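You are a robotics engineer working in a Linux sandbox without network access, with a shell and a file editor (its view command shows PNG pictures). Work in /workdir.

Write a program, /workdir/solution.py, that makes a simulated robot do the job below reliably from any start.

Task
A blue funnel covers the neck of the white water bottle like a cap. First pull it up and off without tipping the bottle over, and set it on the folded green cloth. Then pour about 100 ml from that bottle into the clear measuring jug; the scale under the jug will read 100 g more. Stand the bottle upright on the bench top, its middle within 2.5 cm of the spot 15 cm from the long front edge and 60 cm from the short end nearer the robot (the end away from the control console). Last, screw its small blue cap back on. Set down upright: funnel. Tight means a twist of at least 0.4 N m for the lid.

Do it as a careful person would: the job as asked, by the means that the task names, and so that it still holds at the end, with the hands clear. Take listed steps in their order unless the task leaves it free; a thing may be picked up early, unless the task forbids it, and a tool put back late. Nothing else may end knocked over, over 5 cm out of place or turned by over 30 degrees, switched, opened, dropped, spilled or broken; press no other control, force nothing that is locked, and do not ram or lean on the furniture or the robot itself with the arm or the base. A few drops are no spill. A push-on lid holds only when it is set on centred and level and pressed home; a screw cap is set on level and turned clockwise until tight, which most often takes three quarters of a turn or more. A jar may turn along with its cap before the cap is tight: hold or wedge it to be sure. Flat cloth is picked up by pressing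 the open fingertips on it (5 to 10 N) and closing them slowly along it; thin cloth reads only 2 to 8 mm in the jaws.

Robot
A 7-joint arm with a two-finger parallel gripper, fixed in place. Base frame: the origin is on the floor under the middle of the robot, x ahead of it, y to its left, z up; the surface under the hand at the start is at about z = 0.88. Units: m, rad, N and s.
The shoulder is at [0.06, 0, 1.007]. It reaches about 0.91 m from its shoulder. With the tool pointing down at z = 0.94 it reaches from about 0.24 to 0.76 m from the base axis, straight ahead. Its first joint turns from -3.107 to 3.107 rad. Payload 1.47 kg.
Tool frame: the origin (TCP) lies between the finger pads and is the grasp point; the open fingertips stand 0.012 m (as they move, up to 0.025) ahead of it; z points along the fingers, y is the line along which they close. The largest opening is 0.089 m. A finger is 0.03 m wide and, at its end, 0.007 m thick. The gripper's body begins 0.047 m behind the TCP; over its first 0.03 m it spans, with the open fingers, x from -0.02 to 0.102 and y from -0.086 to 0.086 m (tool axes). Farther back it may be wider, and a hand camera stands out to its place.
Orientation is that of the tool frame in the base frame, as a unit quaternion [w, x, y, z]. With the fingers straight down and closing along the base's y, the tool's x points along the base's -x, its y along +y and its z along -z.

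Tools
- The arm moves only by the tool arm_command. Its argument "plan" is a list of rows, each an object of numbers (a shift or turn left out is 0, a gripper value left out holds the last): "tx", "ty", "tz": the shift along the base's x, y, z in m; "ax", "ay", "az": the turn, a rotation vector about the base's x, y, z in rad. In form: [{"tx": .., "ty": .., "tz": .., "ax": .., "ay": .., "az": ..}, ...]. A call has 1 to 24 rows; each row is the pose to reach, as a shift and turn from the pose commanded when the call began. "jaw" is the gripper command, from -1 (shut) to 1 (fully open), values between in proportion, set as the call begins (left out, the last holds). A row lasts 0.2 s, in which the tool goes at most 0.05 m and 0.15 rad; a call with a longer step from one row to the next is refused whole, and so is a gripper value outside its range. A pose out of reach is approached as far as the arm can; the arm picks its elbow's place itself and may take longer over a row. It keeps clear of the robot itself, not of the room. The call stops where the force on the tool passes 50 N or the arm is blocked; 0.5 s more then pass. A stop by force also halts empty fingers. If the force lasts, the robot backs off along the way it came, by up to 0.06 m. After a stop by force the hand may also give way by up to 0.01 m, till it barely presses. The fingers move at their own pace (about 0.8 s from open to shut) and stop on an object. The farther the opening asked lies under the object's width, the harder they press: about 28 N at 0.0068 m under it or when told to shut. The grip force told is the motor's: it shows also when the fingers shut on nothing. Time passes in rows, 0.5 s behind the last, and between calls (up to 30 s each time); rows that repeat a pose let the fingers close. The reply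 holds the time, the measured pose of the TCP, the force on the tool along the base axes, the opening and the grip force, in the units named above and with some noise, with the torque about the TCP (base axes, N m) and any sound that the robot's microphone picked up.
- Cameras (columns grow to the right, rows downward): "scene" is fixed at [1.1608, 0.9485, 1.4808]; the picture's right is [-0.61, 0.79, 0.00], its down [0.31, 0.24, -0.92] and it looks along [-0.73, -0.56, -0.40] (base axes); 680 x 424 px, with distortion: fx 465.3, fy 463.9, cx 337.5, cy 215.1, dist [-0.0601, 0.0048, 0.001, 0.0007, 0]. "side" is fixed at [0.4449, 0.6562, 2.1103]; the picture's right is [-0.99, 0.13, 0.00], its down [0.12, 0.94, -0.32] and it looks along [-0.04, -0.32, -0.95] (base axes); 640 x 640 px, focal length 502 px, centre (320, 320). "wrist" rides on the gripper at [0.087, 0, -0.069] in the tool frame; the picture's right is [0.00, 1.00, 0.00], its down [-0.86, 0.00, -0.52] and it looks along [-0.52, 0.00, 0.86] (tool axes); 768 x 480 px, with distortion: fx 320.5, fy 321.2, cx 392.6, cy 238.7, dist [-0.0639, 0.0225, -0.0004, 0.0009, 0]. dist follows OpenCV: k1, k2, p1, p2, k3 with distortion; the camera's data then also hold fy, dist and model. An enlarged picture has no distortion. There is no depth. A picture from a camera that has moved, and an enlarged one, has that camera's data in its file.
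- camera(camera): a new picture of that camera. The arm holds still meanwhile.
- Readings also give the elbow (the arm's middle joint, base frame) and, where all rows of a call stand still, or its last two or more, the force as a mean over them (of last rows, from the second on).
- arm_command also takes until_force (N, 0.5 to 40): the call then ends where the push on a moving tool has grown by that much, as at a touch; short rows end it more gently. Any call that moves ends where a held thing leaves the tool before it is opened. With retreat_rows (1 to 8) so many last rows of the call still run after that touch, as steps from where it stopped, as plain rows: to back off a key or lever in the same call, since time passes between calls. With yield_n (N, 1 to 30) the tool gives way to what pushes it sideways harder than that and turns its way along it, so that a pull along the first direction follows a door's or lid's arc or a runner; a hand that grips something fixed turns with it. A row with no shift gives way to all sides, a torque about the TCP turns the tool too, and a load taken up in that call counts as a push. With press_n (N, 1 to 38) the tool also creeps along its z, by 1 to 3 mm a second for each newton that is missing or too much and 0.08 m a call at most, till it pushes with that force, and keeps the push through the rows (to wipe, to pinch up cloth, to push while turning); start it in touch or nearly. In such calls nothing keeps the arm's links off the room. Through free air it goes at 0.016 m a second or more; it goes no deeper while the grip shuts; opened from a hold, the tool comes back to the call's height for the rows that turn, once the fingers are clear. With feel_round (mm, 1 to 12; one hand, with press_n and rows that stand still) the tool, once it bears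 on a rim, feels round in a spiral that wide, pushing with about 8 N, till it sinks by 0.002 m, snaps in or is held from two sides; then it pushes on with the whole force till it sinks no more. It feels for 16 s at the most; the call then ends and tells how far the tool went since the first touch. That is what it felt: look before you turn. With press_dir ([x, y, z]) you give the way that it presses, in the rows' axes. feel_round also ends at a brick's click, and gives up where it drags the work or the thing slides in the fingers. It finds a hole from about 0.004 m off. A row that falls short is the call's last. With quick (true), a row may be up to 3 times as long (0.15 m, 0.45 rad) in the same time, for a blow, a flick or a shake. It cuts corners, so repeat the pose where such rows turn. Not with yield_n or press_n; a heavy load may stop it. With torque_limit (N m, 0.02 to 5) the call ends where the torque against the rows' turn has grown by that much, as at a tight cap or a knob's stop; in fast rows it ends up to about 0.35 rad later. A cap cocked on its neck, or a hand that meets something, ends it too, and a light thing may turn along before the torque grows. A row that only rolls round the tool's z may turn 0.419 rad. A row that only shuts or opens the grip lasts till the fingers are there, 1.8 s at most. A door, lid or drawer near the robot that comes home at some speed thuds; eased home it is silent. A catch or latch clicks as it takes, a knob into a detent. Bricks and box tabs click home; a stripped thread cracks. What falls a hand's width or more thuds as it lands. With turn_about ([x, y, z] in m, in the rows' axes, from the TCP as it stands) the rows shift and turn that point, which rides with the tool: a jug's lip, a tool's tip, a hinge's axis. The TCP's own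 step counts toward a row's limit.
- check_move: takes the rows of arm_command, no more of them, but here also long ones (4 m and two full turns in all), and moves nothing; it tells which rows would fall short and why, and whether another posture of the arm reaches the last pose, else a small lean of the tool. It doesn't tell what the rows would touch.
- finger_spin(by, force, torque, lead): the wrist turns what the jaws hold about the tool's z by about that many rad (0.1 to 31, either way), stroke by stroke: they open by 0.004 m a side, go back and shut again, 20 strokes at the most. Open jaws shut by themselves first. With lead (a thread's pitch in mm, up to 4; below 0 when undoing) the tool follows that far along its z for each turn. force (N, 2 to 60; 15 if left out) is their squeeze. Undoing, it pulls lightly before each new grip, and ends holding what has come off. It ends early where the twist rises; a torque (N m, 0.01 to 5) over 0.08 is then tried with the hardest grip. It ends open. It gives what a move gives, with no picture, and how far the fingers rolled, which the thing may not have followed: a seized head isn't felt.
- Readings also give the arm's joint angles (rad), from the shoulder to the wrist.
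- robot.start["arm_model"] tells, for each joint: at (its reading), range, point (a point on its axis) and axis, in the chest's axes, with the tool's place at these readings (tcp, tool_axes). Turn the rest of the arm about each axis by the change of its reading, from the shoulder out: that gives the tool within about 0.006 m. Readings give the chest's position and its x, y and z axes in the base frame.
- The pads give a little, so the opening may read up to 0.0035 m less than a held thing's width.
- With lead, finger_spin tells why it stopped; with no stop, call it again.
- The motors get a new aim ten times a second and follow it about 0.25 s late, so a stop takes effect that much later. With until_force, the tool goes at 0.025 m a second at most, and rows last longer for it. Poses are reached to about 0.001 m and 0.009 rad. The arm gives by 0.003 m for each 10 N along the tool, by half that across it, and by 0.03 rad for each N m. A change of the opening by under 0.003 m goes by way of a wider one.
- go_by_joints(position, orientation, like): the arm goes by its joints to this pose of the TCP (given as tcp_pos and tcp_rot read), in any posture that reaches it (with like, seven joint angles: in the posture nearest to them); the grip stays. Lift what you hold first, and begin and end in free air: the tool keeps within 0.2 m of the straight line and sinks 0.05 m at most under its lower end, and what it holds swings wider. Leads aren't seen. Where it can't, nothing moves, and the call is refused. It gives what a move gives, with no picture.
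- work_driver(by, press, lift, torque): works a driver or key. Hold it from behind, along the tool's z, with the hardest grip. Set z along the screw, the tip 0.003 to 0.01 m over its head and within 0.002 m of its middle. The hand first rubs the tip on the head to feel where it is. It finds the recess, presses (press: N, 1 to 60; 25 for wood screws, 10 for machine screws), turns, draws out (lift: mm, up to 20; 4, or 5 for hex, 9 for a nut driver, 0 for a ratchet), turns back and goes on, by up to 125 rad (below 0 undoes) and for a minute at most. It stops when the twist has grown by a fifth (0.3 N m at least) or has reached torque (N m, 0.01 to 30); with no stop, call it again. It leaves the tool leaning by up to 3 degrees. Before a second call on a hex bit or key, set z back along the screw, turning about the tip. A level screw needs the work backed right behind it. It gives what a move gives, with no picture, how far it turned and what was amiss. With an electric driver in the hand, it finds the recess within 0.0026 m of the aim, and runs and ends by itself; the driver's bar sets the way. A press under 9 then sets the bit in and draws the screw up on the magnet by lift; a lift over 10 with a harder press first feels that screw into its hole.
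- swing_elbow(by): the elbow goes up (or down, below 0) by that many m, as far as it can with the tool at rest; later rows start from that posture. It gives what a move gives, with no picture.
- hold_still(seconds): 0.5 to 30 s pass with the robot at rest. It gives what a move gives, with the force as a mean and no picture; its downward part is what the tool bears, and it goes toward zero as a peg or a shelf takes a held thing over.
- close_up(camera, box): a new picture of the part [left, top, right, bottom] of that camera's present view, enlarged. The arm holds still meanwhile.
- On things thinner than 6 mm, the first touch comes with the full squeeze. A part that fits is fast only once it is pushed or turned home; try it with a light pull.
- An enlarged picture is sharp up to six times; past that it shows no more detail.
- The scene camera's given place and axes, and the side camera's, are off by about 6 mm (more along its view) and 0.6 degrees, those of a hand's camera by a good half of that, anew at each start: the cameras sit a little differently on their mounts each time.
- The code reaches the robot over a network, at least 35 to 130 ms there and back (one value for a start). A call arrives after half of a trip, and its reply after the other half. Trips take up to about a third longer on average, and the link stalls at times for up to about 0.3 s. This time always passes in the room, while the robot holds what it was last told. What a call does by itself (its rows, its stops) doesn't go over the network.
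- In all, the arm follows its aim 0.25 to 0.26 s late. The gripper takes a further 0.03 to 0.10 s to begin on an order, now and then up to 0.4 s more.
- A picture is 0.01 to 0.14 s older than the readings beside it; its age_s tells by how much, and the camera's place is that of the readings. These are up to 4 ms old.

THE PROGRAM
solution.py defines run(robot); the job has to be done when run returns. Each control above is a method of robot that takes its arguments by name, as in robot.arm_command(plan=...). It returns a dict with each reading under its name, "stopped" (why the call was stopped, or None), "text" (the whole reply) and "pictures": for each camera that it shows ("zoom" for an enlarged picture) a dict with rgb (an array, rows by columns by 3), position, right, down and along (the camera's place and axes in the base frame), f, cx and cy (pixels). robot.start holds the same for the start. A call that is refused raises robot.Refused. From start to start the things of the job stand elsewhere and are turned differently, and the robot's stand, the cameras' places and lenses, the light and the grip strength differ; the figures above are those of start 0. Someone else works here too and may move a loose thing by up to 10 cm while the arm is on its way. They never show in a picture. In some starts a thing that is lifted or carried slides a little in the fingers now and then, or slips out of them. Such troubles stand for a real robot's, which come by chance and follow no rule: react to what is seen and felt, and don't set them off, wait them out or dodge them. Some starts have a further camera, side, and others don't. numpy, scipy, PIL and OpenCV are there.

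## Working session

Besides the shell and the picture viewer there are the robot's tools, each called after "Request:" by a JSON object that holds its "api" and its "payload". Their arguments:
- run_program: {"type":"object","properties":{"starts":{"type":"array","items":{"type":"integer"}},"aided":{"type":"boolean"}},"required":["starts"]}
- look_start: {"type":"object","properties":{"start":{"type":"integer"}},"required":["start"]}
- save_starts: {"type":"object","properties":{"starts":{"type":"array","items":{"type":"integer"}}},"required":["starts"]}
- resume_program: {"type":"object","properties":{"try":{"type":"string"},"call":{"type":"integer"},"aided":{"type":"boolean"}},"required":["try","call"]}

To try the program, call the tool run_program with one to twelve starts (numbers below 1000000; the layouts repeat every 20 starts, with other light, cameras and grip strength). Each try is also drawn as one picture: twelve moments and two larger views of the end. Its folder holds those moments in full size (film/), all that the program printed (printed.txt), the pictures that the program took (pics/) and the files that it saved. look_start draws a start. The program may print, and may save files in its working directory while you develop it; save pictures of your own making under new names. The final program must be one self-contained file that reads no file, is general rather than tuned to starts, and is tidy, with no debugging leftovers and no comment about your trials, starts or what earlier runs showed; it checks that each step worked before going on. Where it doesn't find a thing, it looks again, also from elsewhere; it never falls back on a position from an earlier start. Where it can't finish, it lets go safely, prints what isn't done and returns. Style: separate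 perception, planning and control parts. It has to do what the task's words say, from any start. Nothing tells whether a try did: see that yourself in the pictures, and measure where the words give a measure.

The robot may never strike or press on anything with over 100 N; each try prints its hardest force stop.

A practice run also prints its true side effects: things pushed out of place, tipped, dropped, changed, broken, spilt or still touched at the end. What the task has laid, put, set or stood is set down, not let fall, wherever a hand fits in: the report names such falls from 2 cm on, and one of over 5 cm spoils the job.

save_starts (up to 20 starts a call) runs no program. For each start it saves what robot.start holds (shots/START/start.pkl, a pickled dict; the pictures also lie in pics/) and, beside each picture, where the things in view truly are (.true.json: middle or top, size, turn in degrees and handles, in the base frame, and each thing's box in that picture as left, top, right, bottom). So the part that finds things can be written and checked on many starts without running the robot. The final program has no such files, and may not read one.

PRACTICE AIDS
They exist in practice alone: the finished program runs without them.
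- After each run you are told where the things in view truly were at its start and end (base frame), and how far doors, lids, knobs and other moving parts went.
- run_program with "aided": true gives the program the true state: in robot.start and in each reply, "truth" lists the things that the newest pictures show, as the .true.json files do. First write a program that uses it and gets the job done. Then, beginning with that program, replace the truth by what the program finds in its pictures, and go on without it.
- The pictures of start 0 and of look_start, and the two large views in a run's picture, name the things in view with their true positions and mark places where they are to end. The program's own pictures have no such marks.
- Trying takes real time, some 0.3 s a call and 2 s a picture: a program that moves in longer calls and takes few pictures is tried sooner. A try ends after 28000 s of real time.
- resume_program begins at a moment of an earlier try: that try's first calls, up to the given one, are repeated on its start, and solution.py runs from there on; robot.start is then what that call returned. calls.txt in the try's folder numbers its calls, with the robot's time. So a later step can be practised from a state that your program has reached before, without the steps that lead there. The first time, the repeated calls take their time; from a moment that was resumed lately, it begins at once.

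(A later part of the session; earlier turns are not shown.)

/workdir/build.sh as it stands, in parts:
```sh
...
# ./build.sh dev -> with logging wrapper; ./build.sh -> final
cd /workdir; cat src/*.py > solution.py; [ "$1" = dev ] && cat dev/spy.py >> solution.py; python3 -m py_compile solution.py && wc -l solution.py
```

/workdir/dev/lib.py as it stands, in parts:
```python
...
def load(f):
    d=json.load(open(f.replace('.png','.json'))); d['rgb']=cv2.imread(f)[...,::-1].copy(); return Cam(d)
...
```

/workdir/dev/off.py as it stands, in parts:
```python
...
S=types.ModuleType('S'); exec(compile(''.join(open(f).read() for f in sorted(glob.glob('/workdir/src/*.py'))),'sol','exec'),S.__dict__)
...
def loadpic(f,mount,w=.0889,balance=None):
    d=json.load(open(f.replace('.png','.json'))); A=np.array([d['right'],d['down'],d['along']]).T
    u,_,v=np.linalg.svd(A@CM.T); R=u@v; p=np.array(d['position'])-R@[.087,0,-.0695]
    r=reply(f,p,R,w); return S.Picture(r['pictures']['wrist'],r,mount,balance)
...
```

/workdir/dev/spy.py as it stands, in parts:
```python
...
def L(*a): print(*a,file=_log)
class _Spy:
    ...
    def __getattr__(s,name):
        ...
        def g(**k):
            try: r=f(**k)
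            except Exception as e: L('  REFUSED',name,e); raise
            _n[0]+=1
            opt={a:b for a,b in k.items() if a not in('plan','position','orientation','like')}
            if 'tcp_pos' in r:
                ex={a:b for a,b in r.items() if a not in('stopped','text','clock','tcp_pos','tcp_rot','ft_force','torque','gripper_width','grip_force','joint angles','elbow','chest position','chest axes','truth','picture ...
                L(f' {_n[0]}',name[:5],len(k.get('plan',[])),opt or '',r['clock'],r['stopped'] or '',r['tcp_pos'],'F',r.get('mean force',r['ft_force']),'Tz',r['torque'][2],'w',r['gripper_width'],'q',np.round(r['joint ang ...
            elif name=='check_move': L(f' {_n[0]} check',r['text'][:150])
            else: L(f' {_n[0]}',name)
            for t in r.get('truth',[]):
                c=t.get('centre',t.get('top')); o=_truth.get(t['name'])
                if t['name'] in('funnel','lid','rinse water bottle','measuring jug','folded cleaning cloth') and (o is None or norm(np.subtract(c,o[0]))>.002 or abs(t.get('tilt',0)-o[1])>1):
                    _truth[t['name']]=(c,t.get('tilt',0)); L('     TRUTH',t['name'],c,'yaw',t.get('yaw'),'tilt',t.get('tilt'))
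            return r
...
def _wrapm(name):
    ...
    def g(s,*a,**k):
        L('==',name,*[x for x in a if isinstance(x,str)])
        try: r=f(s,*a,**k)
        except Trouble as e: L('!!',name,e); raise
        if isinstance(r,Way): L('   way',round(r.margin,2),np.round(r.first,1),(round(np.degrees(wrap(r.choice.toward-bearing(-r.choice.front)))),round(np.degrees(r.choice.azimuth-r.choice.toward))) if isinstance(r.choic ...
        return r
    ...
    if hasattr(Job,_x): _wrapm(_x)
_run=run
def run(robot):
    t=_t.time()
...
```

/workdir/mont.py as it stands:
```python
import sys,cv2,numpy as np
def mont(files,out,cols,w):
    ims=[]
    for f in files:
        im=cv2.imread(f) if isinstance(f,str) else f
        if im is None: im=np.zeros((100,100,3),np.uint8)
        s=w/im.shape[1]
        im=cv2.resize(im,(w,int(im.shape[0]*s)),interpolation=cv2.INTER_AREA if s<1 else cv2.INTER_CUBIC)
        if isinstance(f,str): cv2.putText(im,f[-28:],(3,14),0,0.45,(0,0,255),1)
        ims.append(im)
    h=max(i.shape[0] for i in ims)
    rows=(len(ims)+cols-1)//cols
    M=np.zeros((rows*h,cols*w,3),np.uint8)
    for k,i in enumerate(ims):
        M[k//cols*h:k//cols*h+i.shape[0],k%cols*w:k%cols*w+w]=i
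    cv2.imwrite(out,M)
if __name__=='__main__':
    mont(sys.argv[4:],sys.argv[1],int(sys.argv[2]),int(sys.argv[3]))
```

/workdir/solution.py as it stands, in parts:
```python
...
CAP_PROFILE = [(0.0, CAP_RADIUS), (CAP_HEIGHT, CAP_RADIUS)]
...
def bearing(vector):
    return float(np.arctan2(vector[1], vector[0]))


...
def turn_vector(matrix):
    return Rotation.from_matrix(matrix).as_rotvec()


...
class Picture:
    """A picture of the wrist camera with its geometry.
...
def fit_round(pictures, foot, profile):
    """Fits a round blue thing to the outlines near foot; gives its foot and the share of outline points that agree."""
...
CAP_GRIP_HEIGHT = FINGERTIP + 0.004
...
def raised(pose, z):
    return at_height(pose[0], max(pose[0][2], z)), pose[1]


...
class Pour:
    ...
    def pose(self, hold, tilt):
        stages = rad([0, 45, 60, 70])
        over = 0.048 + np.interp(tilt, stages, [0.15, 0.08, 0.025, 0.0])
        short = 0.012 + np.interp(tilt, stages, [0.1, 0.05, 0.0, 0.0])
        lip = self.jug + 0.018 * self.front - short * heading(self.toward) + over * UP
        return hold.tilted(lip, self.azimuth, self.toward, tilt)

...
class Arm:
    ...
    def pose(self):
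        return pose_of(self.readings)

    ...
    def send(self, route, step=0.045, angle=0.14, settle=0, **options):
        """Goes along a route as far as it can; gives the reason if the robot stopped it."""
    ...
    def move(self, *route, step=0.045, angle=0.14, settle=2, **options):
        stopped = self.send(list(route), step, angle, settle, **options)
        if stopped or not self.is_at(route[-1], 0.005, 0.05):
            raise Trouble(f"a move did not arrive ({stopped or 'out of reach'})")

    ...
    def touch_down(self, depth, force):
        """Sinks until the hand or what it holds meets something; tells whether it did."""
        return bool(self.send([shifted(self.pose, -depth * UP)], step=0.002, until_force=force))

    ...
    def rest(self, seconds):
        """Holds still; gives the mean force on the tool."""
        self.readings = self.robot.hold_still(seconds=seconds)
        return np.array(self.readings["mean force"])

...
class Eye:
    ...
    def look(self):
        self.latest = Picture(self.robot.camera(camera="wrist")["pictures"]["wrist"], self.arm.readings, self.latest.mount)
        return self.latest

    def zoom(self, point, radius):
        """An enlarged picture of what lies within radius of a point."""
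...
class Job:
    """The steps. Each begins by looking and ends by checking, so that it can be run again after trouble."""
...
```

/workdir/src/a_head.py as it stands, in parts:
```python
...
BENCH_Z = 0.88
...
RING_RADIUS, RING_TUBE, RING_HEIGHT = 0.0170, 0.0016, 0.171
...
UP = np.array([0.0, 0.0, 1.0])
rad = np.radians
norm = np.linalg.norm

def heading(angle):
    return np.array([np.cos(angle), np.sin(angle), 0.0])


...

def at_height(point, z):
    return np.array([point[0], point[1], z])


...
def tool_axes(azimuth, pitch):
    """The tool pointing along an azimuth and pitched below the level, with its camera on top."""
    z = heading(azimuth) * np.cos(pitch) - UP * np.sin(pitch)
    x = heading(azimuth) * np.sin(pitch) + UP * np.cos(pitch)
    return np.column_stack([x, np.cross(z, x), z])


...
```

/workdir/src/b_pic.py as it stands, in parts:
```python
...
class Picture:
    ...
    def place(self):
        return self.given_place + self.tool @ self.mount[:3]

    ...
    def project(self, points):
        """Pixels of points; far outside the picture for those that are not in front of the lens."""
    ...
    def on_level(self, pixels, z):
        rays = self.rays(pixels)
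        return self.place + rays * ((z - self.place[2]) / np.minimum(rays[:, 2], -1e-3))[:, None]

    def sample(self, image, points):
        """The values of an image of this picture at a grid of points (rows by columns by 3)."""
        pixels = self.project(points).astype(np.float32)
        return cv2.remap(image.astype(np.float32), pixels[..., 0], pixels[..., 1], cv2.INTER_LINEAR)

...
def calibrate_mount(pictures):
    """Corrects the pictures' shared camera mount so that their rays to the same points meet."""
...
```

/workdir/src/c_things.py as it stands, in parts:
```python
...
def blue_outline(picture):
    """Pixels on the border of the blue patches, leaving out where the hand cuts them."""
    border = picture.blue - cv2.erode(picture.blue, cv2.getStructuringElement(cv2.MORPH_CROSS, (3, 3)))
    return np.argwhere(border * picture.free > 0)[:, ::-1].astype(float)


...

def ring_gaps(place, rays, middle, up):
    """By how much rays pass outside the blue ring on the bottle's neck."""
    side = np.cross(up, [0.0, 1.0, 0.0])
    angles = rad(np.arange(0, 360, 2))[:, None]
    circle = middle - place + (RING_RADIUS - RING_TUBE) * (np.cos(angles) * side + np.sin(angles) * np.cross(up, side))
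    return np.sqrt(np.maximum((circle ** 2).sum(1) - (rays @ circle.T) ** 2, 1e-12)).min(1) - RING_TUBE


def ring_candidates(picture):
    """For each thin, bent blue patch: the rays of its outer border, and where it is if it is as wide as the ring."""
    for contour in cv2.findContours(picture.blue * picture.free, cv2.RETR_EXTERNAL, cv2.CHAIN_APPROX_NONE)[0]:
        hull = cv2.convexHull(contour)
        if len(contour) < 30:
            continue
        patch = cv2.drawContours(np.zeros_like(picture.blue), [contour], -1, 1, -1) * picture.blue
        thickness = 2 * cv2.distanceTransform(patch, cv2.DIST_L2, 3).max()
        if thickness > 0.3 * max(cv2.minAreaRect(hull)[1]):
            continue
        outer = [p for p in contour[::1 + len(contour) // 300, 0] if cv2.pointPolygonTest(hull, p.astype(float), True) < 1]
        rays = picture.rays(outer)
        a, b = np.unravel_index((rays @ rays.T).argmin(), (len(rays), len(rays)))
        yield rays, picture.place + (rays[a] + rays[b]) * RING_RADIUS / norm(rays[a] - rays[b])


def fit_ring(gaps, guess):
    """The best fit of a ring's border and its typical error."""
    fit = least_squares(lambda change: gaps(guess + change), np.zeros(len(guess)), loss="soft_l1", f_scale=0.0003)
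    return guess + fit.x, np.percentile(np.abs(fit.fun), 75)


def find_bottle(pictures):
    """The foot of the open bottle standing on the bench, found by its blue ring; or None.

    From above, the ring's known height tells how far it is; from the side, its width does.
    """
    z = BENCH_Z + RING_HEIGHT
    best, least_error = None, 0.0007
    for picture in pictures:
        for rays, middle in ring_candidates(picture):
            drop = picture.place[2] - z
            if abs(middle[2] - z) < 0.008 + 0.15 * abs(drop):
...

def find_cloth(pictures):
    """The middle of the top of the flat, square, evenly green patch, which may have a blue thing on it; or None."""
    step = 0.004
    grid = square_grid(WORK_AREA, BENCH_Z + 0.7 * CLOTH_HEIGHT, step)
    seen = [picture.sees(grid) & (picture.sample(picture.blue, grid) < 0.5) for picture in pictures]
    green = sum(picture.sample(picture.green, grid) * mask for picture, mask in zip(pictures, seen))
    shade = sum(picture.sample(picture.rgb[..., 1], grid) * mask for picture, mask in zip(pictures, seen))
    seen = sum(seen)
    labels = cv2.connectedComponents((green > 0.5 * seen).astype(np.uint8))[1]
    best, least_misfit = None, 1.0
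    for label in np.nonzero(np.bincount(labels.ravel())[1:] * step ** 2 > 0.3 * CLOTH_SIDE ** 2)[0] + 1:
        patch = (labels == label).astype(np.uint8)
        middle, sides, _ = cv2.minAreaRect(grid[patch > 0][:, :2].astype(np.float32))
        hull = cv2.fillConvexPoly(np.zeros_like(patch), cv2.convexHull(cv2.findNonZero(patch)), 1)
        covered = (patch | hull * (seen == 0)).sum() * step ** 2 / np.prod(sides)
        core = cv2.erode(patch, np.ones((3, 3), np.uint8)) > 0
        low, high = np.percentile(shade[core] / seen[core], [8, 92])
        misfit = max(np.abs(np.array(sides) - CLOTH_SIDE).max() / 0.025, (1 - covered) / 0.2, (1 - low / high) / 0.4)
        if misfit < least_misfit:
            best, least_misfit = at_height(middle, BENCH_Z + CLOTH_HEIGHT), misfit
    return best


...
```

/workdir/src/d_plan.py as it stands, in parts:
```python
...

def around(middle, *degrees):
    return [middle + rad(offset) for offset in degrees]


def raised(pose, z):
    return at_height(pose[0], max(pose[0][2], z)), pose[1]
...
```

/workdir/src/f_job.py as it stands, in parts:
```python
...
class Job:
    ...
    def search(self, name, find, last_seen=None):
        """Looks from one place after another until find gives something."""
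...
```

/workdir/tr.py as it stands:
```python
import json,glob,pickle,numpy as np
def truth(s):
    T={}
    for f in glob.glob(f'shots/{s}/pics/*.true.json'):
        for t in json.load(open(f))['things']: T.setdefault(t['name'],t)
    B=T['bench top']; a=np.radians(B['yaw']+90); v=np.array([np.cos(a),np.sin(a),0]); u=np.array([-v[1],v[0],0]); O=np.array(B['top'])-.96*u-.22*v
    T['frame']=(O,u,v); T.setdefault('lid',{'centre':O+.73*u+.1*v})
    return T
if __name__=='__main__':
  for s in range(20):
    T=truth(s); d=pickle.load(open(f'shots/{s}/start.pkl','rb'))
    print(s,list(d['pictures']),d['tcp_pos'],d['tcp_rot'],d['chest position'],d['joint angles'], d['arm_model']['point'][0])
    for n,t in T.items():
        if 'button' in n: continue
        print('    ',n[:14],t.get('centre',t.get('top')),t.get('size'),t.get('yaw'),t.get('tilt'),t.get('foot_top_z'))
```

View /workdir/v/a.png

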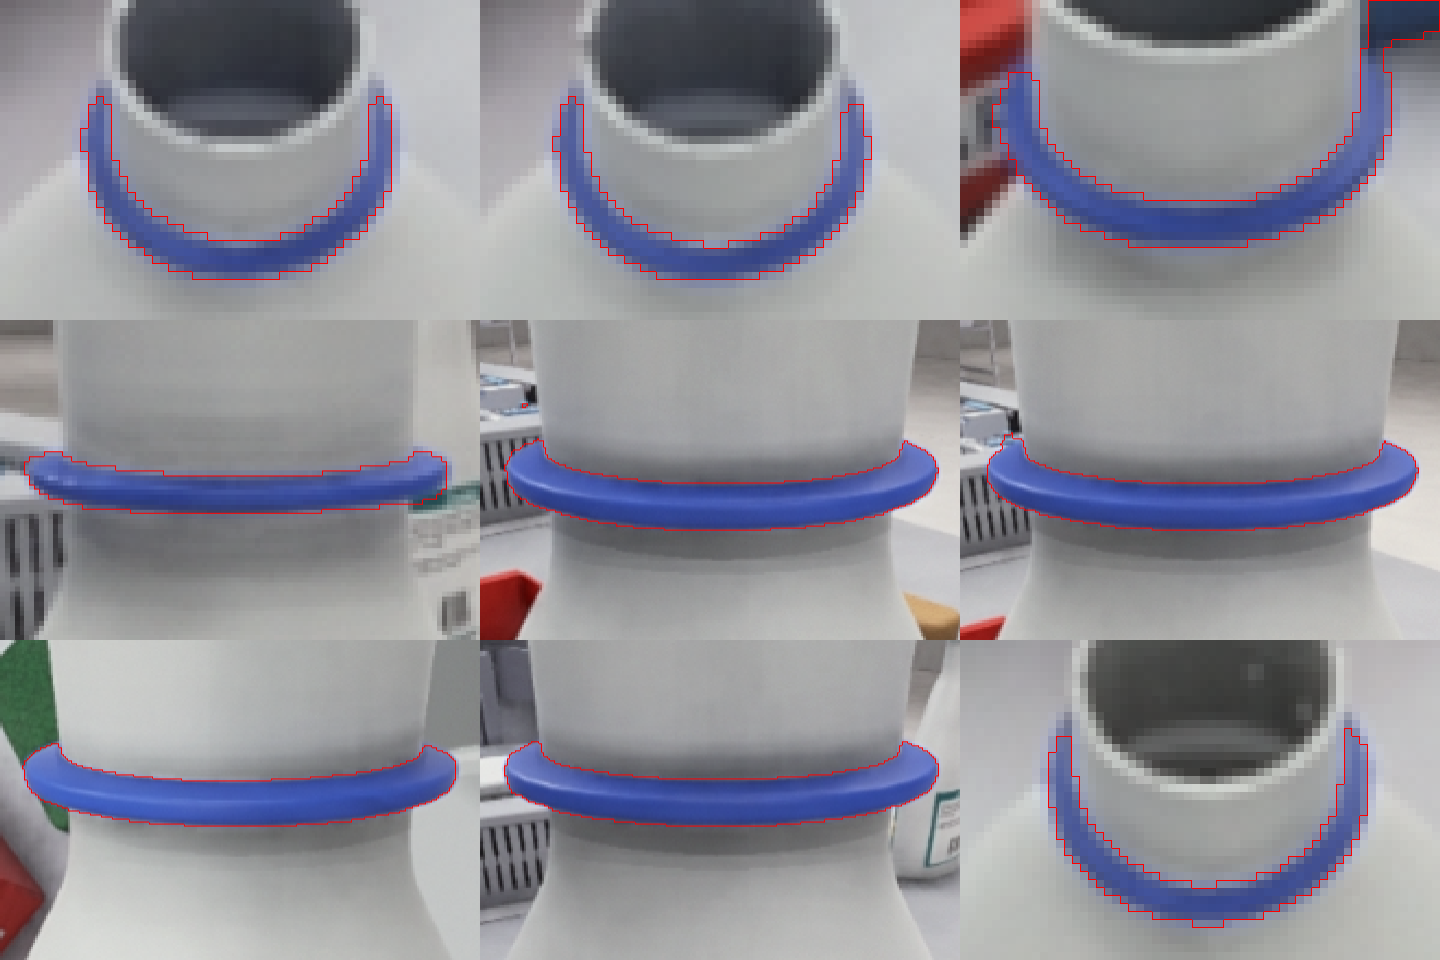

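```bash
cd /workdir; python3 - <<'E'
s=open('src/c_things.py').read()
a=s.index('def ring_gaps('); b=s.index('def find_cloth(')
new='''def ring_gaps(place, rays, middle, up):
    """By how much rays pass outside the outline of the blue ring on the bottle's neck."""
    side = unit(np.cross(up, rays[0] + [0.1, 0.2, 0.3]))
    angles, radius = rad(np.arange(0, 360, 2))[:, None], RING_RADIUS - RING_TUBE
    circle = middle - place + radius * (np.cos(angles) * side + np.sin(angles) * np.cross(up, side))
    distance = np.sqrt(np.maximum((circle ** 2).sum(1) - (rays @ circle.T) ** 2, 1e-12)).min(1)
    slope = (rays @ up)[:, None]
    through = norm(rays * ((middle - place) @ up) - slope * (middle - place), axis=1) < radius * np.abs(slope[:, 0])
    return np.where(through, -distance, distance) - RING_TUBE


def likeliest_ring(picture, up, plausible):
    """The middle of the ring round up whose near half shows as a thin blue band, among plausible places; or None."""
    radius = RING_RADIUS - RING_TUBE
    depth = cv2.distanceTransform(picture.blue * picture.free, cv2.DIST_L2, 3)
    pixels = np.argwhere(depth > 0.7 * cv2.dilate(depth, np.ones((5, 5), np.uint8)))
    if len(pixels) == 0:
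        return None
    distances = np.geomspace(0.04, 0.9, 100)
    tube = np.outer(depth[tuple(pixels.T)], distances) / picture.focal[0]
    pixel, distance = np.nonzero((tube > 0.4 * RING_TUBE) & (tube < 2.2 * RING_TUBE))
    rays = picture.rays(pixels[:, ::-1])[pixel]
    away = unit(rays - np.outer(rays @ up, up))
    middles = picture.place + rays * distances[distance, None] + radius * away
    keep = np.nonzero(plausible(middles))[0]
    if len(keep) == 0:
        return None
    keep = keep[::1 + len(keep) // 30000]
    rays, away, middles = rays[keep, None], away[keep, None], middles[keep, None]
    angles = rad(np.linspace(-80, 80, 11))[:, None]
    outward = np.sin(angles) * np.cross(up, away) - np.cos(angles) * away
    band, aside = middles + radius * outward, 2 * RING_TUBE * unit(np.cross(rays, np.cross(up, outward)))
    ends = middles + (radius + 2 * RING_TUBE) * outward[:, [0, -1]]
    on, above, below, beyond = [picture.sample(picture.blue * picture.free, points).mean(1)
                                for points in (band, band + aside, band - aside, ends)]
    score = on - 0.6 * (above + below) - 0.15 * beyond
    return middles[score.argmax(), 0] if score.max() > 0.6 else None


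def fit_ring(picture, ring_of, guess, steps):
    """Fits the unknowns, from which ring_of gives the ring's middle and axis, to the blue outline; or None."""
    rays = picture.rays(blue_outline(picture))
    rays = rays[norm(np.cross(rays, ring_of(guess)[0] - picture.place), axis=1) < 1.5 * RING_RADIUS]
    rays, guess = rays[::1 + len(rays) // 500], np.array(guess, float)
    for gate in (1.0, 0.6, 0.5):
        near = rays[np.abs(ring_gaps(picture.place, rays, *ring_of(guess))) < gate * RING_TUBE]
        if len(near) < 15:
            return None
        guess += steps * least_squares(lambda x: ring_gaps(picture.place, near, *ring_of(guess + steps * x)),
                                       np.zeros(len(guess)), loss="cauchy", f_scale=0.0003).x
    return guess


def find_bottle(pictures):
    """The foot of the open bottle standing on the bench, found by its blue ring; or None.

    From above, the ring's known height tells how far it is; from the side, its width does.
    """
    z = BENCH_Z + RING_HEIGHT
    for picture in pictures:
        middle = likeliest_ring(picture, UP, lambda m: np.abs(m[:, 2] - z) < 0.003 + 0.025 * norm(m - picture.place, axis=1))
        if middle is None:
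            continue
        guess = picture.on_level(picture.project(middle), z)[0, :2] if picture.place[2] - z > 0.08 else middle
        fit = fit_ring(picture, lambda x: (np.r_[x, z][:3], UP), guess, 0.001)
        if fit is not None:
            return at_height(fit, BENCH_Z)
    return None


def find_held_ring(picture, pitch):
    """For a bottle in the hand: its ring in the tool frame and the tool's pitch that holds it upright; or None."""
    def ring_of(x):
        return picture.tcp + picture.tool @ x[:3], picture.tool @ tool_axes(0.0, x[3])[2]

    def in_hand(middles):
        return (np.abs((middles - picture.tcp) @ picture.tool - [0.07, 0, 0]) < [0.05, 0.008, 0.04]).all(1)

    for guess in around(pitch, 0, -7, 7, -14, 14):
        middle = likeliest_ring(picture, ring_of([0, 0, 0, guess])[1], in_hand)
        if middle is not None:
            fit = fit_ring(picture, ring_of, np.r_[(middle - picture.tcp) @ picture.tool, guess], np.r_[[0.001] * 3, 0.03])
            return None if fit is None else (fit[:3], fit[3])
    return None


'''
open('src/c_things.py','w').write(s[:a]+new+s[b:])
s=open('src/a_head.py').read()
s=s.replace('''def heading(angle):''','''def unit(vectors):
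    return vectors / (norm(vectors, axis=-1, keepdims=True) + 1e-12)


def heading(angle):''')
s=s.replace('''def at_height(point''','''def around(angle, *degrees):
    return [angle + rad(offset) for offset in degrees]


def at_height(point''')
open('src/a_head.py','w').write(s)
s=open('src/d_plan.py').read()
s=s.replace('''def around(middle, *degrees):
    return [middle + rad(offset) for offset in degrees]


''','')
open('src/d_plan.py','w').write(s)
E
cat > dev/t20.py <<'E'
from off import *
import re
for run in ('016_start0','016_start3'):
    files=sorted(f for f in glob.glob(f'/workdir/runs/{run}/pics/*.png') if '000_' not in f)
    m=np.zeros(6); ps=[loadpic(f'/workdir/runs/{run}/pics/000_wrist.png',m)]+[loadpic(f,m) for f in files[:6]]; S.calibrate_mount(ps); print(m)
    i=-1;w=.0889;bal=None
    for l in open(f'/workdir/runs/{run}/log.txt'):
        if re.match(r' \d+ (camera|close_up)',l): i+=1
        k=re.search(r' w ([\d.]+)',l)
        if k: w=float(k[1])
        if 'find_bottle' in l or 'held_ring' in l:
            p=loadpic(files[i],m,w,bal if 'zoom' in files[i] else None); bal=p.balance; t=time.time()
            r=S.find_bottle([p]) if 'find_bottle' in l else S.find_held_ring(p,S.rad(5))
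            print(files[i][-13:],l.strip()[:85],'|',r,round(time.time()-t,2))
    print('neg',[S.find_bottle([p]) for p in ps])
E
cd dev; python3 t20.py
```

```text
[-0.0007 -0.0005  0.0001 -0.006  -0.0028  0.0047]
059_wrist.png > find_bottle [0.5121 0.1604 0.88  ] | [0.5121 0.1604 0.88  ] 0.04
064_wrist.png > find_bottle None | [0.5122 0.1596 0.88  ] 2.92
068_wrist.png > find_bottle [0.5119 0.1604 0.88  ] | [0.512  0.1604 0.88  ] 0.07
072_wrist.png > find_bottle [0.5124 0.1596 0.88  ] | [0.5124 0.1595 0.88  ] 0.16
075_wrist.png > find_bottle None | [0.5119 0.1597 0.88  ] 0.2
080_wrist.png > find_bottle [0.5119 0.1605 0.88  ] | [0.512  0.1605 0.88  ] 0.04
084_wrist.png > find_bottle [0.5121 0.1598 0.88  ] | [0.5121 0.1598 0.88  ] 1.31
087_wrist.png > find_bottle [0.5122 0.1597 0.88  ] | [0.5123 0.1597 0.88  ] 0.12
091_wrist.png > find_bottle [0.5141 0.1579 0.88  ] | [0.5119 0.1593 0.88  ] 0.86
096_wrist.png > find_held_ring (array([ 0.0798,  0.0024, -0.0058]), np.float64(0.04517538097069464) | (array([ 0.08  ,  0.0011, -0.0072]), np.float64(0.04106948782431907)) 0.51
098_wrist.png > find_held_ring None | (array([ 0.0801,  0.0011, -0.007 ]), np.float64(0.04698362253957405)) 0.38
113_wrist.png > find_bottle [0.5104 0.1588 0.88  ] | [0.5105 0.1588 0.88  ] 0.04
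118_wrist.png > find_bottle [0.5107 0.1581 0.88  ] | [0.5107 0.158  0.88  ] 0.22
120_wrist.png > find_bottle [0.5107 0.158  0.88  ] | [0.5108 0.1579 0.88  ] 0.12
124_wrist.png > find_bottle [0.5126 0.1564 0.88  ] | [0.5107 0.1576 0.88  ] 0.22
128_wrist.png > find_held_ring (array([ 0.0816,  0.0026, -0.0053]), np.float64(0.041837767575355914 | (array([ 0.0813,  0.001 , -0.0067]), np.float64(0.0389034266256322)) 0.27
130_wrist.png > find_held_ring (array([ 0.0816,  0.0025, -0.0052]), np.float64(0.04928648579397866) | (array([ 0.0814,  0.001 , -0.0066]), np.float64(0.04481070189497545)) 2.55
135_wrist.png > find_held_ring (array([ 0.0818,  0.0022, -0.0057]), np.float64(0.041902707587020645 | (array([ 0.0813,  0.001 , -0.0066]), np.float64(0.03818233165512941)) 0.64
139_wrist.png > find_held_ring (array([ 0.0827,  0.002 , -0.0067]), np.float64(0.03733843402051262) | (array([ 0.0813,  0.001 , -0.0066]), np.float64(0.035956583429010334)) 0.29
201_wrist.png > find_held_ring (array([ 0.0809,  0.0023, -0.0143]), np.float64(0.1351439997669418)) | (array([ 0.0814,  0.0011, -0.0066]), np.float64(0.04215008528926409)) 2.44
208_wrist.png > find_bottle [0.526  0.2414 0.88  ] | [0.526  0.2413 0.88  ] 0.07
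/232_zoom.png > find_bottle [0.5244 0.2415 0.88  ] | [0.5245 0.2416 0.88  ] 13.92
/235_zoom.png > find_bottle [0.5256 0.2433 0.88  ] | [0.5255 0.2435 0.88  ] 3.73
neg [None, None, None, None, None, None, None]
[-0.0011  0.0005 -0.0012  0.0004 -0.0006 -0.0013]
058_wrist.png > find_bottle [0.5192 0.179  0.88  ] | [0.519 0.179 0.88 ] 0.12
063_wrist.png > find_bottle [0.5193 0.1787 0.88  ] | [0.5193 0.1785 0.88  ] 0.09
065_wrist.png > find_bottle None | [0.5191 0.1789 0.88  ] 0.09
070_wrist.png > find_bottle [0.5192 0.179  0.88  ] | [0.519  0.1789 0.88  ] 0.26
075_wrist.png > find_bottle [0.5193 0.1787 0.88  ] | [0.5193 0.1785 0.88  ] 0.18
077_wrist.png > find_bottle [0.519 0.179 0.88 ] | [0.5189 0.1787 0.88  ] 0.08
081_wrist.png > find_bottle [0.5211 0.1823 0.88  ] | [0.5199 0.1799 0.88  ] 0.36
086_wrist.png > find_held_ring (array([ 0.081 , -0.0017, -0.0065]), np.float64(0.03943010940860445) | (array([ 0.0808, -0.0004, -0.0078]), np.float64(0.03775849570250321)) 1.63
088_wrist.png > find_held_ring (array([ 0.0809, -0.001 , -0.0061]), np.float64(0.03750020071794021) | (array([ 0.0804,  0.0003, -0.0073]), np.float64(0.036931464838791735)) 0.22
092_wrist.png > find_held_ring (array([ 0.0807, -0.0008, -0.0062]), np.float64(0.03661983597254509) | (array([ 0.0804,  0.0004, -0.0074]), np.float64(0.03661137012447014)) 0.27
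097_wrist.png > find_held_ring (array([ 0.0802, -0.0011, -0.0061]), np.float64(0.02583033615403893) | (array([ 0.0802,  0.0004, -0.007 ]), np.float64(0.023716094467259457)) 0.32
172_wrist.png > find_held_ring (array([ 0.0811, -0.0002, -0.0059]), np.float64(0.03874780558221753) | (array([ 0.0805,  0.0005, -0.0079]), np.float64(0.03666709341938683)) 0.32
179_wrist.png > find_bottle [0.4155 0.2639 0.88  ] | [0.4155 0.2638 0.88  ] 0.12
/204_zoom.png > find_bottle [0.4143 0.2631 0.88  ] | [0.414 0.263 0.88 ] 11.39
/207_zoom.png > find_bottle [0.4158 0.264  0.88  ] | [0.416  0.2641 0.88  ] 5.71
neg [None, None, None, None, None, None, None]
```

```bash
cd /workdir/dev; cat > t21.py <<'E'
from off import *
import cProfile,pstats
m=np.zeros(6)
p=loadpic('/workdir/runs/016_start0/pics/232_zoom.png',m,.0338,np.ones(3,np.float32))
cProfile.run('print(S.find_bottle([p]))','/tmp/p'); pstats.Stats('/tmp/p').sort_stats('tottime').print_stats(6)
E
python3 t21.py | cut -c1-150; nproc; uptime; cd ..; python3 mont.py v/a.png 2 640 runs/016_start0/pics/23[25]_zoom.png runs/016_start0/pics/2{17,21}_zoom.png runs/016_start3/pics/20[47]_zoom.png
```

```text
[0.5255 0.2415 0.88  ]
Mon Dec 21 20:21:38 2026    /tmp/p

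         11952 function calls (11891 primitive calls) in 11.478 seconds

   Ordered by: internal time
   List reduced from 291 to 6 due to restriction <6>

   ncalls  tottime  percall  cumtime  percall filename:lineno(function)
        1    3.867    3.867   11.440   11.440 sol:418(likeliest_ring)
        1    1.617    1.617    2.652    2.652 sol:467(<lambda>)
        4    1.297    0.324    1.297    0.324 {method 'nonzero' of 'numpy.ndarray' objects}
        5    0.070    0.014    0.075    0.015 sol:175(project)


2
 20:21:38 up  2:50,  0 users,  load average: 0.82, 0.39, 0.25
```

View /workdir/v/a.png

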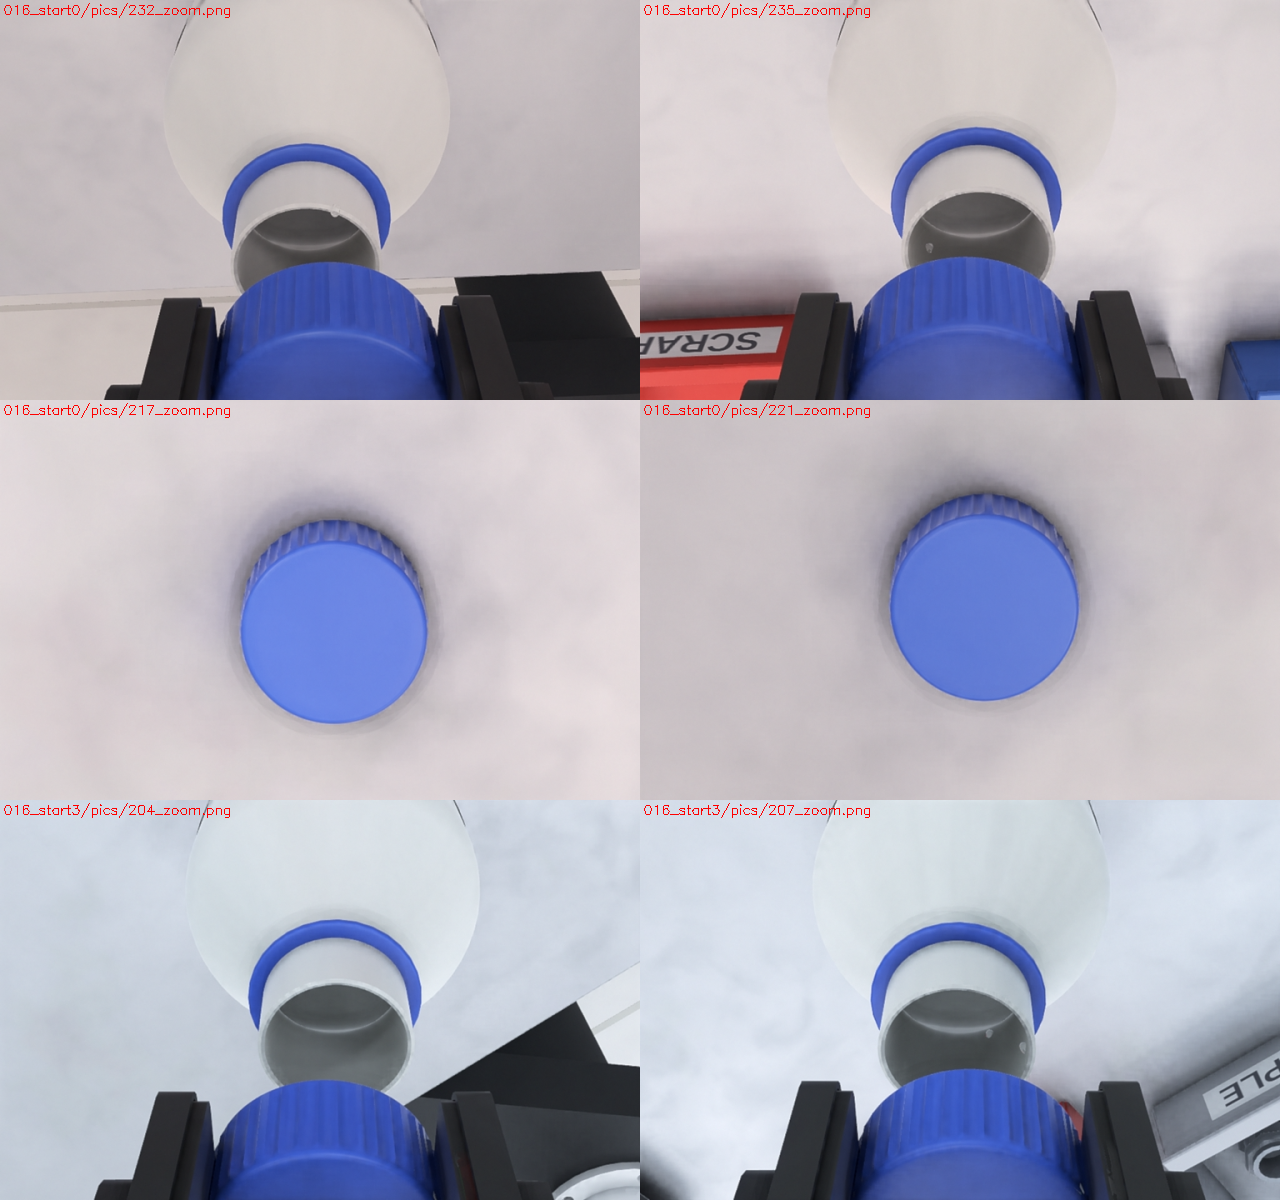

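```bash
cd /workdir; sed -n '274,320p' runs/016_start3/log.txt | grep -v -E '^ [0-9]+ (close_up|camera|check)' | cut -c1-130; python3 - <<'E'
s=open('src/c_things.py').read()
s=s.replace("pixels = np.argwhere(depth > 0.7 * cv2.dilate(depth, np.ones((5, 5), np.uint8)))","pixels = np.argwhere((depth > 0) & (depth + 1 > cv2.dilate(depth, np.ones((5, 5), np.uint8))))")
open('src/c_things.py','w').write(s)
E
cd dev; python3 t20.py | awk '{print $1, $(NF-5),$(NF-4),$(NF-3),$(NF-2),$(NF-1),$NF}' | tr '\n' ';' | cut -c1-2600
```

```text
== screw_cap
== set_cap_on
== pick_cap
 157 arm_c 3 {'jaw': 0.1910112359550562} 217.4  [0.4177, 0.1496, 1.1888] F [0.12, 0.13, 0.03] Tz -0.04 w 0.0523 q [ 0.2 -0.3 -0.5 
== search cap
== enter
 158 go_by 0  220.4  [0.1868, 0.1789, 1.1821] F [0.2, 0.0, 0.7] Tz -0.01 w 0.0523 q [ 0.9 -1.2  0.   2.4  0.   1.4 -0. ] 
 159 hold_ 0 {'seconds': 0.5} 221.4  [0.187, 0.1788, 1.1821] F [0.01, 0.09, -0.14] Tz 0.01 w 0.0523 q [ 0.9 -1.2  0.   2.4  0.   1
   way 3.02 [ 1.  -1.2 -0.   2.4 -0.   1.4  0. ] 
   > find_cap [0.2891 0.3196 0.88  ]
== enter
 161 go_by 0  226.3  [0.2891, 0.32, 1.1819] F [0.4, -0.5, -0.3] Tz -0.02 w 0.0523 q [ 0.9 -0.2  0.   1.6  0.   1.7  1.6] 
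 162 hold_ 0 {'seconds': 0.5} 227.3  [0.289, 0.3197, 1.182] F [-0.04, -0.18, 0.42] Tz -0.01 w 0.0523 q [ 0.9 -0.2  0.   1.6  0.   
   way 1.89 [ 0.9 -0.2 -0.   1.6 -0.   1.7  1.6] 
 164 arm_c 4  228.7  [0.288, 0.3208, 1.1024] F [0.19, 0.31, -0.74] Tz 0.0 w 0.0523 q [ 0.9 -0.3  0.   1.9  0.   1.5  1.6] 
   > find_cap [0.2885 0.3198 0.88  ]
 166 arm_c 24  235.4  [0.2906, 0.3181, 1.1037] F [-0.5, 0.1, 0.2] Tz -0.01 w 0.0523 q [ 1.3 -0.3 -0.3  1.9 -0.1  1.5 -1.5] 
 167 arm_c 2  236.3  [0.2906, 0.3181, 1.1035] F [-0.03, 0.08, 0.05] Tz 0.01 w 0.0523 q [ 1.3 -0.3 -0.3  1.9 -0.1  1.5 -1.5] 
   > find_cap [0.2894 0.3198 0.88  ]
 169 arm_c 6  238.4  [0.2874, 0.3185, 0.9671] F [0.18, 0.42, -0.33] Tz 0.01 w 0.0523 q [ 1.3 -0.3 -0.3  2.3 -0.1  1.1 -1.5] 
   > find_cap [0.2895 0.3192 0.88  ]
 171 arm_c 13 {'until_force': 2.5} 241.8  [0.2895, 0.3216, 0.9149] F [0.53, 0.1, -0.47] Tz 0.0 w 0.0523 q [ 1.3 -0.2 -0.3  2.4 -0.
 172 arm_c 13 {'until_force': 3.0} 243.9 stopped in row 8: the force on the tool changed by as much as was asked; the commanded po
 173 arm_c 3  245.1  [0.2905, 0.3222, 0.9064] F [-0.02, 0.0, -0.03] Tz -0.01 w 0.0523 q [ 1.3 -0.2 -0.3  2.4 -0.1  0.9 -1.5] 
 174 arm_c 3 {'jaw': -1.0} 246.6  [0.2907, 0.3219, 0.9064] F [0.04, 0.25, -0.18] Tz 0.04 w 0.0336 q [ 1.2 -0.2 -0.3  2.4 -0.1  0.9
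     TRUTH lid [0.292, 0.321, 0.888] yaw -44.0 tilt 0
 175 hold_ 0 {'seconds': 0.5} 247.7  [0.2907, 0.3219, 0.9064] F [-0.07, 0.05, -0.27] Tz 0.0 w 0.0336 q [ 1.2 -0.2 -0.3  2.4 -0.1  
 176 arm_c 10  250.2  [0.2932, 0.3211, 1.1196] F [0.14, -0.33, 0.59] Tz 0.05 w 0.0336 q [ 1.2 -0.3 -0.2  1.9 -0.1  1.5 -1.5] 
     TRUTH lid [0.295, 0.32, 1.101] yaw -44.0 tilt 0
 177 arm_c 20  254.7  [0.4124, 0.2641, 1.1201] F [0.14, 0.14, 0.04] Tz -0.01 w 0.0336 q [ 0.8 -0.1 -0.2  1.7 -0.   1.5  0.6] 
     TRUTH lid [0.411, 0.264, 1.102] yaw 178.0 tilt 0
   > find_bottle [0.4143 0.2631 0.88  ]
 179 arm_c 24  260.2  [0.4157, 0.2652, 1.119] F [-0.3, -1.1, -0.1] Tz -0.01 w 0.0336 q [ 1.1 -0.1 -0.4  1.7 -0.   1.5 -2.6] 
     TRUTH lid [0.417, 0.265, 1.101] yaw -2.0 tilt 0
 180 arm_c 2  261.1  [0.4159, 0.2649, 1.1191] F [0.01, 0.24, -0.32] Tz -0.01 w 0.0336 q [ 1.1 -0.1 -0.4  1.7 -0.   1.5 -2.6] 
   > find_bottle [0.4158 0.264  0.88  ]
 182 arm_c 3  262.3  [0.4159, 0.2621, 1.0983] F [0.09, 0.08, -0.47] Tz 0.02 w 0.0336 q [ 1.1 -0.1 -0.4  1.8 -0.   1.5 -2.6] 
     TRUTH lid [0.417, 0.262, 1.08] yaw -1.0 tilt 1
real 827
[-0.0007 [-0.0007 -0.0005 0.0001 -0.006 -0.0028 0.0047];059_wrist.png | [0.5121 0.1604 0.88 ] 0.03;064_wrist.png | [0.5122 0.1596 0.88 ] 0.03;068_wrist.png | [0.512 0.1604 0.88 ] 0.05;072_wrist.png | [0.5124 0.1595 0.88 ] 0.04;075_wrist.png | [0.5119 0.1597 0.88 ] 0.04;080_wrist.png | [0.512 0.1605 0.88 ] 0.03;084_wrist.png | [0.5121 0.1598 0.88 ] 0.05;087_wrist.png | [0.5123 0.1597 0.88 ] 0.04;091_wrist.png | [0.5119 0.1593 0.88 ] 0.08;096_wrist.png 0.08 , 0.0011, -0.0072]), np.float64(0.04106835992177277)) 0.09;098_wrist.png 0.0801, 0.0011, -0.007 ]), np.float64(0.046958238004775145)) 0.09;113_wrist.png | [0.5105 0.1588 0.88 ] 0.03;118_wrist.png | [0.5107 0.158 0.88 ] 0.04;120_wrist.png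 | [0.5108 0.1579 0.88 ] 0.04;124_wrist.png | [0.5106 0.1576 0.88 ] 0.06;128_wrist.png 0.0813, 0.001 , -0.0067]), np.float64(0.03888836675271502)) 0.07;130_wrist.png 0.0814, 0.001 , -0.0066]), np.float64(0.044797219741569604)) 0.08;135_wrist.png 0.0813, 0.001 , -0.0066]), np.float64(0.0381818605833209)) 0.09;139_wrist.png 0.0813, 0.001 , -0.0066]), np.float64(0.03599115255580744)) 0.16;201_wrist.png (array([ 0.0814, 0.0011, -0.0066]), np.float64(0.042140018679502976)) 0.68;208_wrist.png | [0.526 0.2413 0.88 ] 0.05;/232_zoom.png | [0.5245 0.2416 0.88 ] 0.04;/235_zoom.png | [0.5255 0.2435 0.88 ] 0.05;neg None, None, None, None, None, None];[-0.0011 [-0.0011 0.0005 -0.0012 0.0004 -0.0006 -0.0013];058_wrist.png | [0.519 0.179 0.88 ] 0.06;063_wrist.png | [0.5193 0.1785 0.88 ] 0.04;065_wrist.png | [0.5191 0.1789 0.88 ] 0.04;070_wrist.png | [0.519 0.1789 0.88 ] 0.06;075_wrist.png | [0.5193 0.1785 0.88 ] 0.05;077_wrist.png | [0.5189 0.1787 0.88 ] 0.04;081_wrist.png | [0.5199 0.1799 0.88 ] 0.1;086_wrist.png (array([ 0.0807, -0.0006, -0.0073]), np.float64(0.038656668755362764)) 0.1;088_wrist.png (array([ 0.0804, 0.0003, -0.0073]), np.float64(0.03693624339580853)) 0.1;092_wrist.png (array([ 0.0804, 0.0004, -0.0074]), np.float64(0.03660489774700674)) 0.14;097_wrist.png 0.0802, 0.0004, -0.007 ]), np.float64(0.02369957049996669)) 0.09;172_wrist.png (array([ 0.0806, 0.0005, -0.0077]), np.float64(0.03913750500055522)) 0.07;179_wrist.png | [0.4155 0.2638 0.88 ] 0.04;/204_zoom.png | [0.414 0.263 0.88 ] 0.06;/207_zoom.png | [0.416 0.2641 0.88 ] 0.05;neg None, None, None, None, None, None];
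```

```bash
cd /workdir; python3 - <<'E'
s=open('dev/spy.py').read()
s=s.replace("""            else: L(f' {_n[0]}',name)
""","""            else: L(f' {_n[0]}',name)
""")
s=s.replace("r['clock'],r['stopped'] or '',r['tcp_pos']","r['clock'],(r['stopped'] or '')[:48],r['tcp_pos']")
s=s.replace("""_run=run
""","""_meta=[]
_pinit=Picture.__init__
def _pi(s,data,readings,mount,balance=None):
    _pinit(s,data,readings,mount,balance)
    _meta.append((_n[0],{k:readings[k] for k in('tcp_pos','tcp_rot','gripper_width')},mount,s.balance)); _pk.dump(_meta,open('meta.pkl','wb'))
Picture.__init__=_pi
def _save(s,name):
    _pk.dump(({k:v for k,v in vars(s).items() if k not in('robot','arm','eye')},s.eye.latest.mount,s.eye.latest.balance),open(f'state_{_n[0]}.pkl','wb'))
def _resumed(robot,start,state=None):
    st=_pk.load(open(f'/workdir/shots/{start%20}/start.pkl','rb'))
    class R: pass
    r=R(); r.start=st; job=Job(r); job.robot=job.arm.robot=job.eye.robot=robot
    job.arm.rest(.5)
    if state:
        class U(_pk.Unpickler):
            def find_class(s,m,n): return globals()[n] if n in('ArmModel','BottleHold','Pour','Room') else super().find_class(m,n)
        d,m,b=U(open(state,'rb')).load(); vars(job).update(d); job.eye.latest.mount[:]=m
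    job.eye.look()
    return job
_run=run
""")
s=s.replace("""        L('==',name,*[x for x in a if isinstance(x,str)])
""","""        L('==',name,*[x for x in a if isinstance(x,str)])
        if name not in('search','enter','choose'): _save(s,name)
""")
open('dev/spy.py','w').write(s)
E
cat > dev/x1.py <<'E'
def trim(arm,pose,tol=.0003):
    for i in range(6):
        e=pose[0]-arm.pose[0]; a=turn_vector(pose[1]@arm.pose[1].T)
        L('    err mm',np.round(e*1e3,1),np.round(np.degrees(a),2))
        if norm(e[:2])<tol and norm(a[:2])<.003: break
        arm.send([pose],settle=2)
def run(robot):
    r=_Spy(robot); job=_resumed(r,3); arm=job.arm
    p,R=arm.pose; az=bearing(R[:,0]); R=tool_axes(az,np.pi/2)
    foot=np.array([.415,.2635,.88]); job.places['bottle']=foot
    hi=(at_height(foot,1.1195),R); arm.move(hi); trim(arm,hi)
    pic=job.eye.zoom(foot+(RING_HEIGHT+.01)*UP,.045)
    b=find_bottle([pic]); c,ag=fit_round([pic],arm.pose[0]-CAP_GRIP_HEIGHT*UP,CAP_PROFILE); L('cap',c,ag,'in hand',c-arm.pose[0])
    aim=b-(c-arm.pose[0]); L('aim',aim)
    for dx,dy in [(3,0),(2,0),(1,0),(0,0),(-1,0),(-2,0),(-3,0),(0,2),(0,1),(0,-1),(0,-2)]:
        g=(at_height(aim,1.098)+R[:,0]*dx*.001+R[:,1]*dy*.001,R); arm.move(g); trim(arm,g)
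        arm.touch_down(.02,3.0); f=arm.rest(.5)
        L('PROBE',dx,dy,'at',np.round((arm.pose[0]-aim)@R*1e3,1)[:2],'z',arm.pose[0][2],f,arm.readings['torque'])
        arm.move(raised(arm.pose,1.098))
E
cat > x.sh <<'E'
#!/bin/sh
cd /workdir; cat src/*.py dev/spy.py dev/$1.py > solution.py; python3 -m py_compile solution.py
E
chmod +x x.sh; ./x.sh x1
```

```text
(no output)
```

Request:
{"api": "resume_program", "payload": {"try": "016_start3", "call": 182, "aided": true}}

```text
start 3: the program ran to its end; ended at 395 s after 115 calls; force stops 0; side effects: rinse bottle/cap is still touched; picture: runs/017_start3/film.png
truly, at the start (base frame, m): funnel middle [0.529, 0.175, 1.069], turned -15.0 degrees; folded cleaning cloth middle [0.184, 0.665, 0.89], turned 161.0 degrees; rinse water bottle middle [0.52, 0.178, 0.974], turned -15.0 degrees; measuring jug middle [0.674, 0.017, 0.97], turned -45.0 degrees; bench top top [0.212, 0.566, 0.88], turned -45.0 degrees; lid middle [0.29, 0.318, 0.888], turned -45.0 degrees
truly, at the end (base frame, m): funnel middle [0.193, 0.666, 0.963], turned 41.0 degrees; folded cleaning cloth middle [0.184, 0.665, 0.89], turned 161.0 degrees; rinse water bottle middle [0.418, 0.264, 0.974], turned 15.0 degrees; measuring jug middle [0.674, 0.017, 0.97], turned -45.0 degrees; bench top top [0.212, 0.566, 0.88], turned -45.0 degrees; lid middle [0.417, 0.26, 1.08], turned -2.0 degrees; valve body middle [0.576, 0.421, 0.895], turned -28.0 degrees; valve body middle [0.534, 0.463, 0.894], turned -45.0 degrees; sample tray middle [0.587, 0.474, 0.902], turned -45.0 degrees; scrap tray middle [0.679, 0.34, 0.902], turned -45.0 degrees; connector housing middle [0.457, 0.531, 0.891], turned -42.0 degrees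; valve body middle [0.636, 0.481, 0.895], turned 6.0 degrees; connector housing middle [0.416, 0.572, 0.891], turned -54.0 degrees; valve body middle [0.594, 0.523, 0.895], turned -11.0 degrees; connector housing middle [0.492, 0.566, 0.891], turned -60.0 degrees; sponge middle [0.742, 0.205, 0.896]
truly, parts that move: kitchen scale tare button slides from 0 (shut) to 2 (open) mm: -0 at the start, -0 to -0 on the way, -0 at the end; seal test button slides from 0 (shut) to 4 (open) mm: -0 at the start, -0 to -0 on the way, -0 at the end; pressure plate slides from 0 (shut) to 52 (open) mm: 0 at the start, 0 to 0 on the way, 0 at the end; sealing screw turns from 0 (shut) to 1980 (open) degrees: 0 at the start, 0 to 0 on the way, 0 at the end
```

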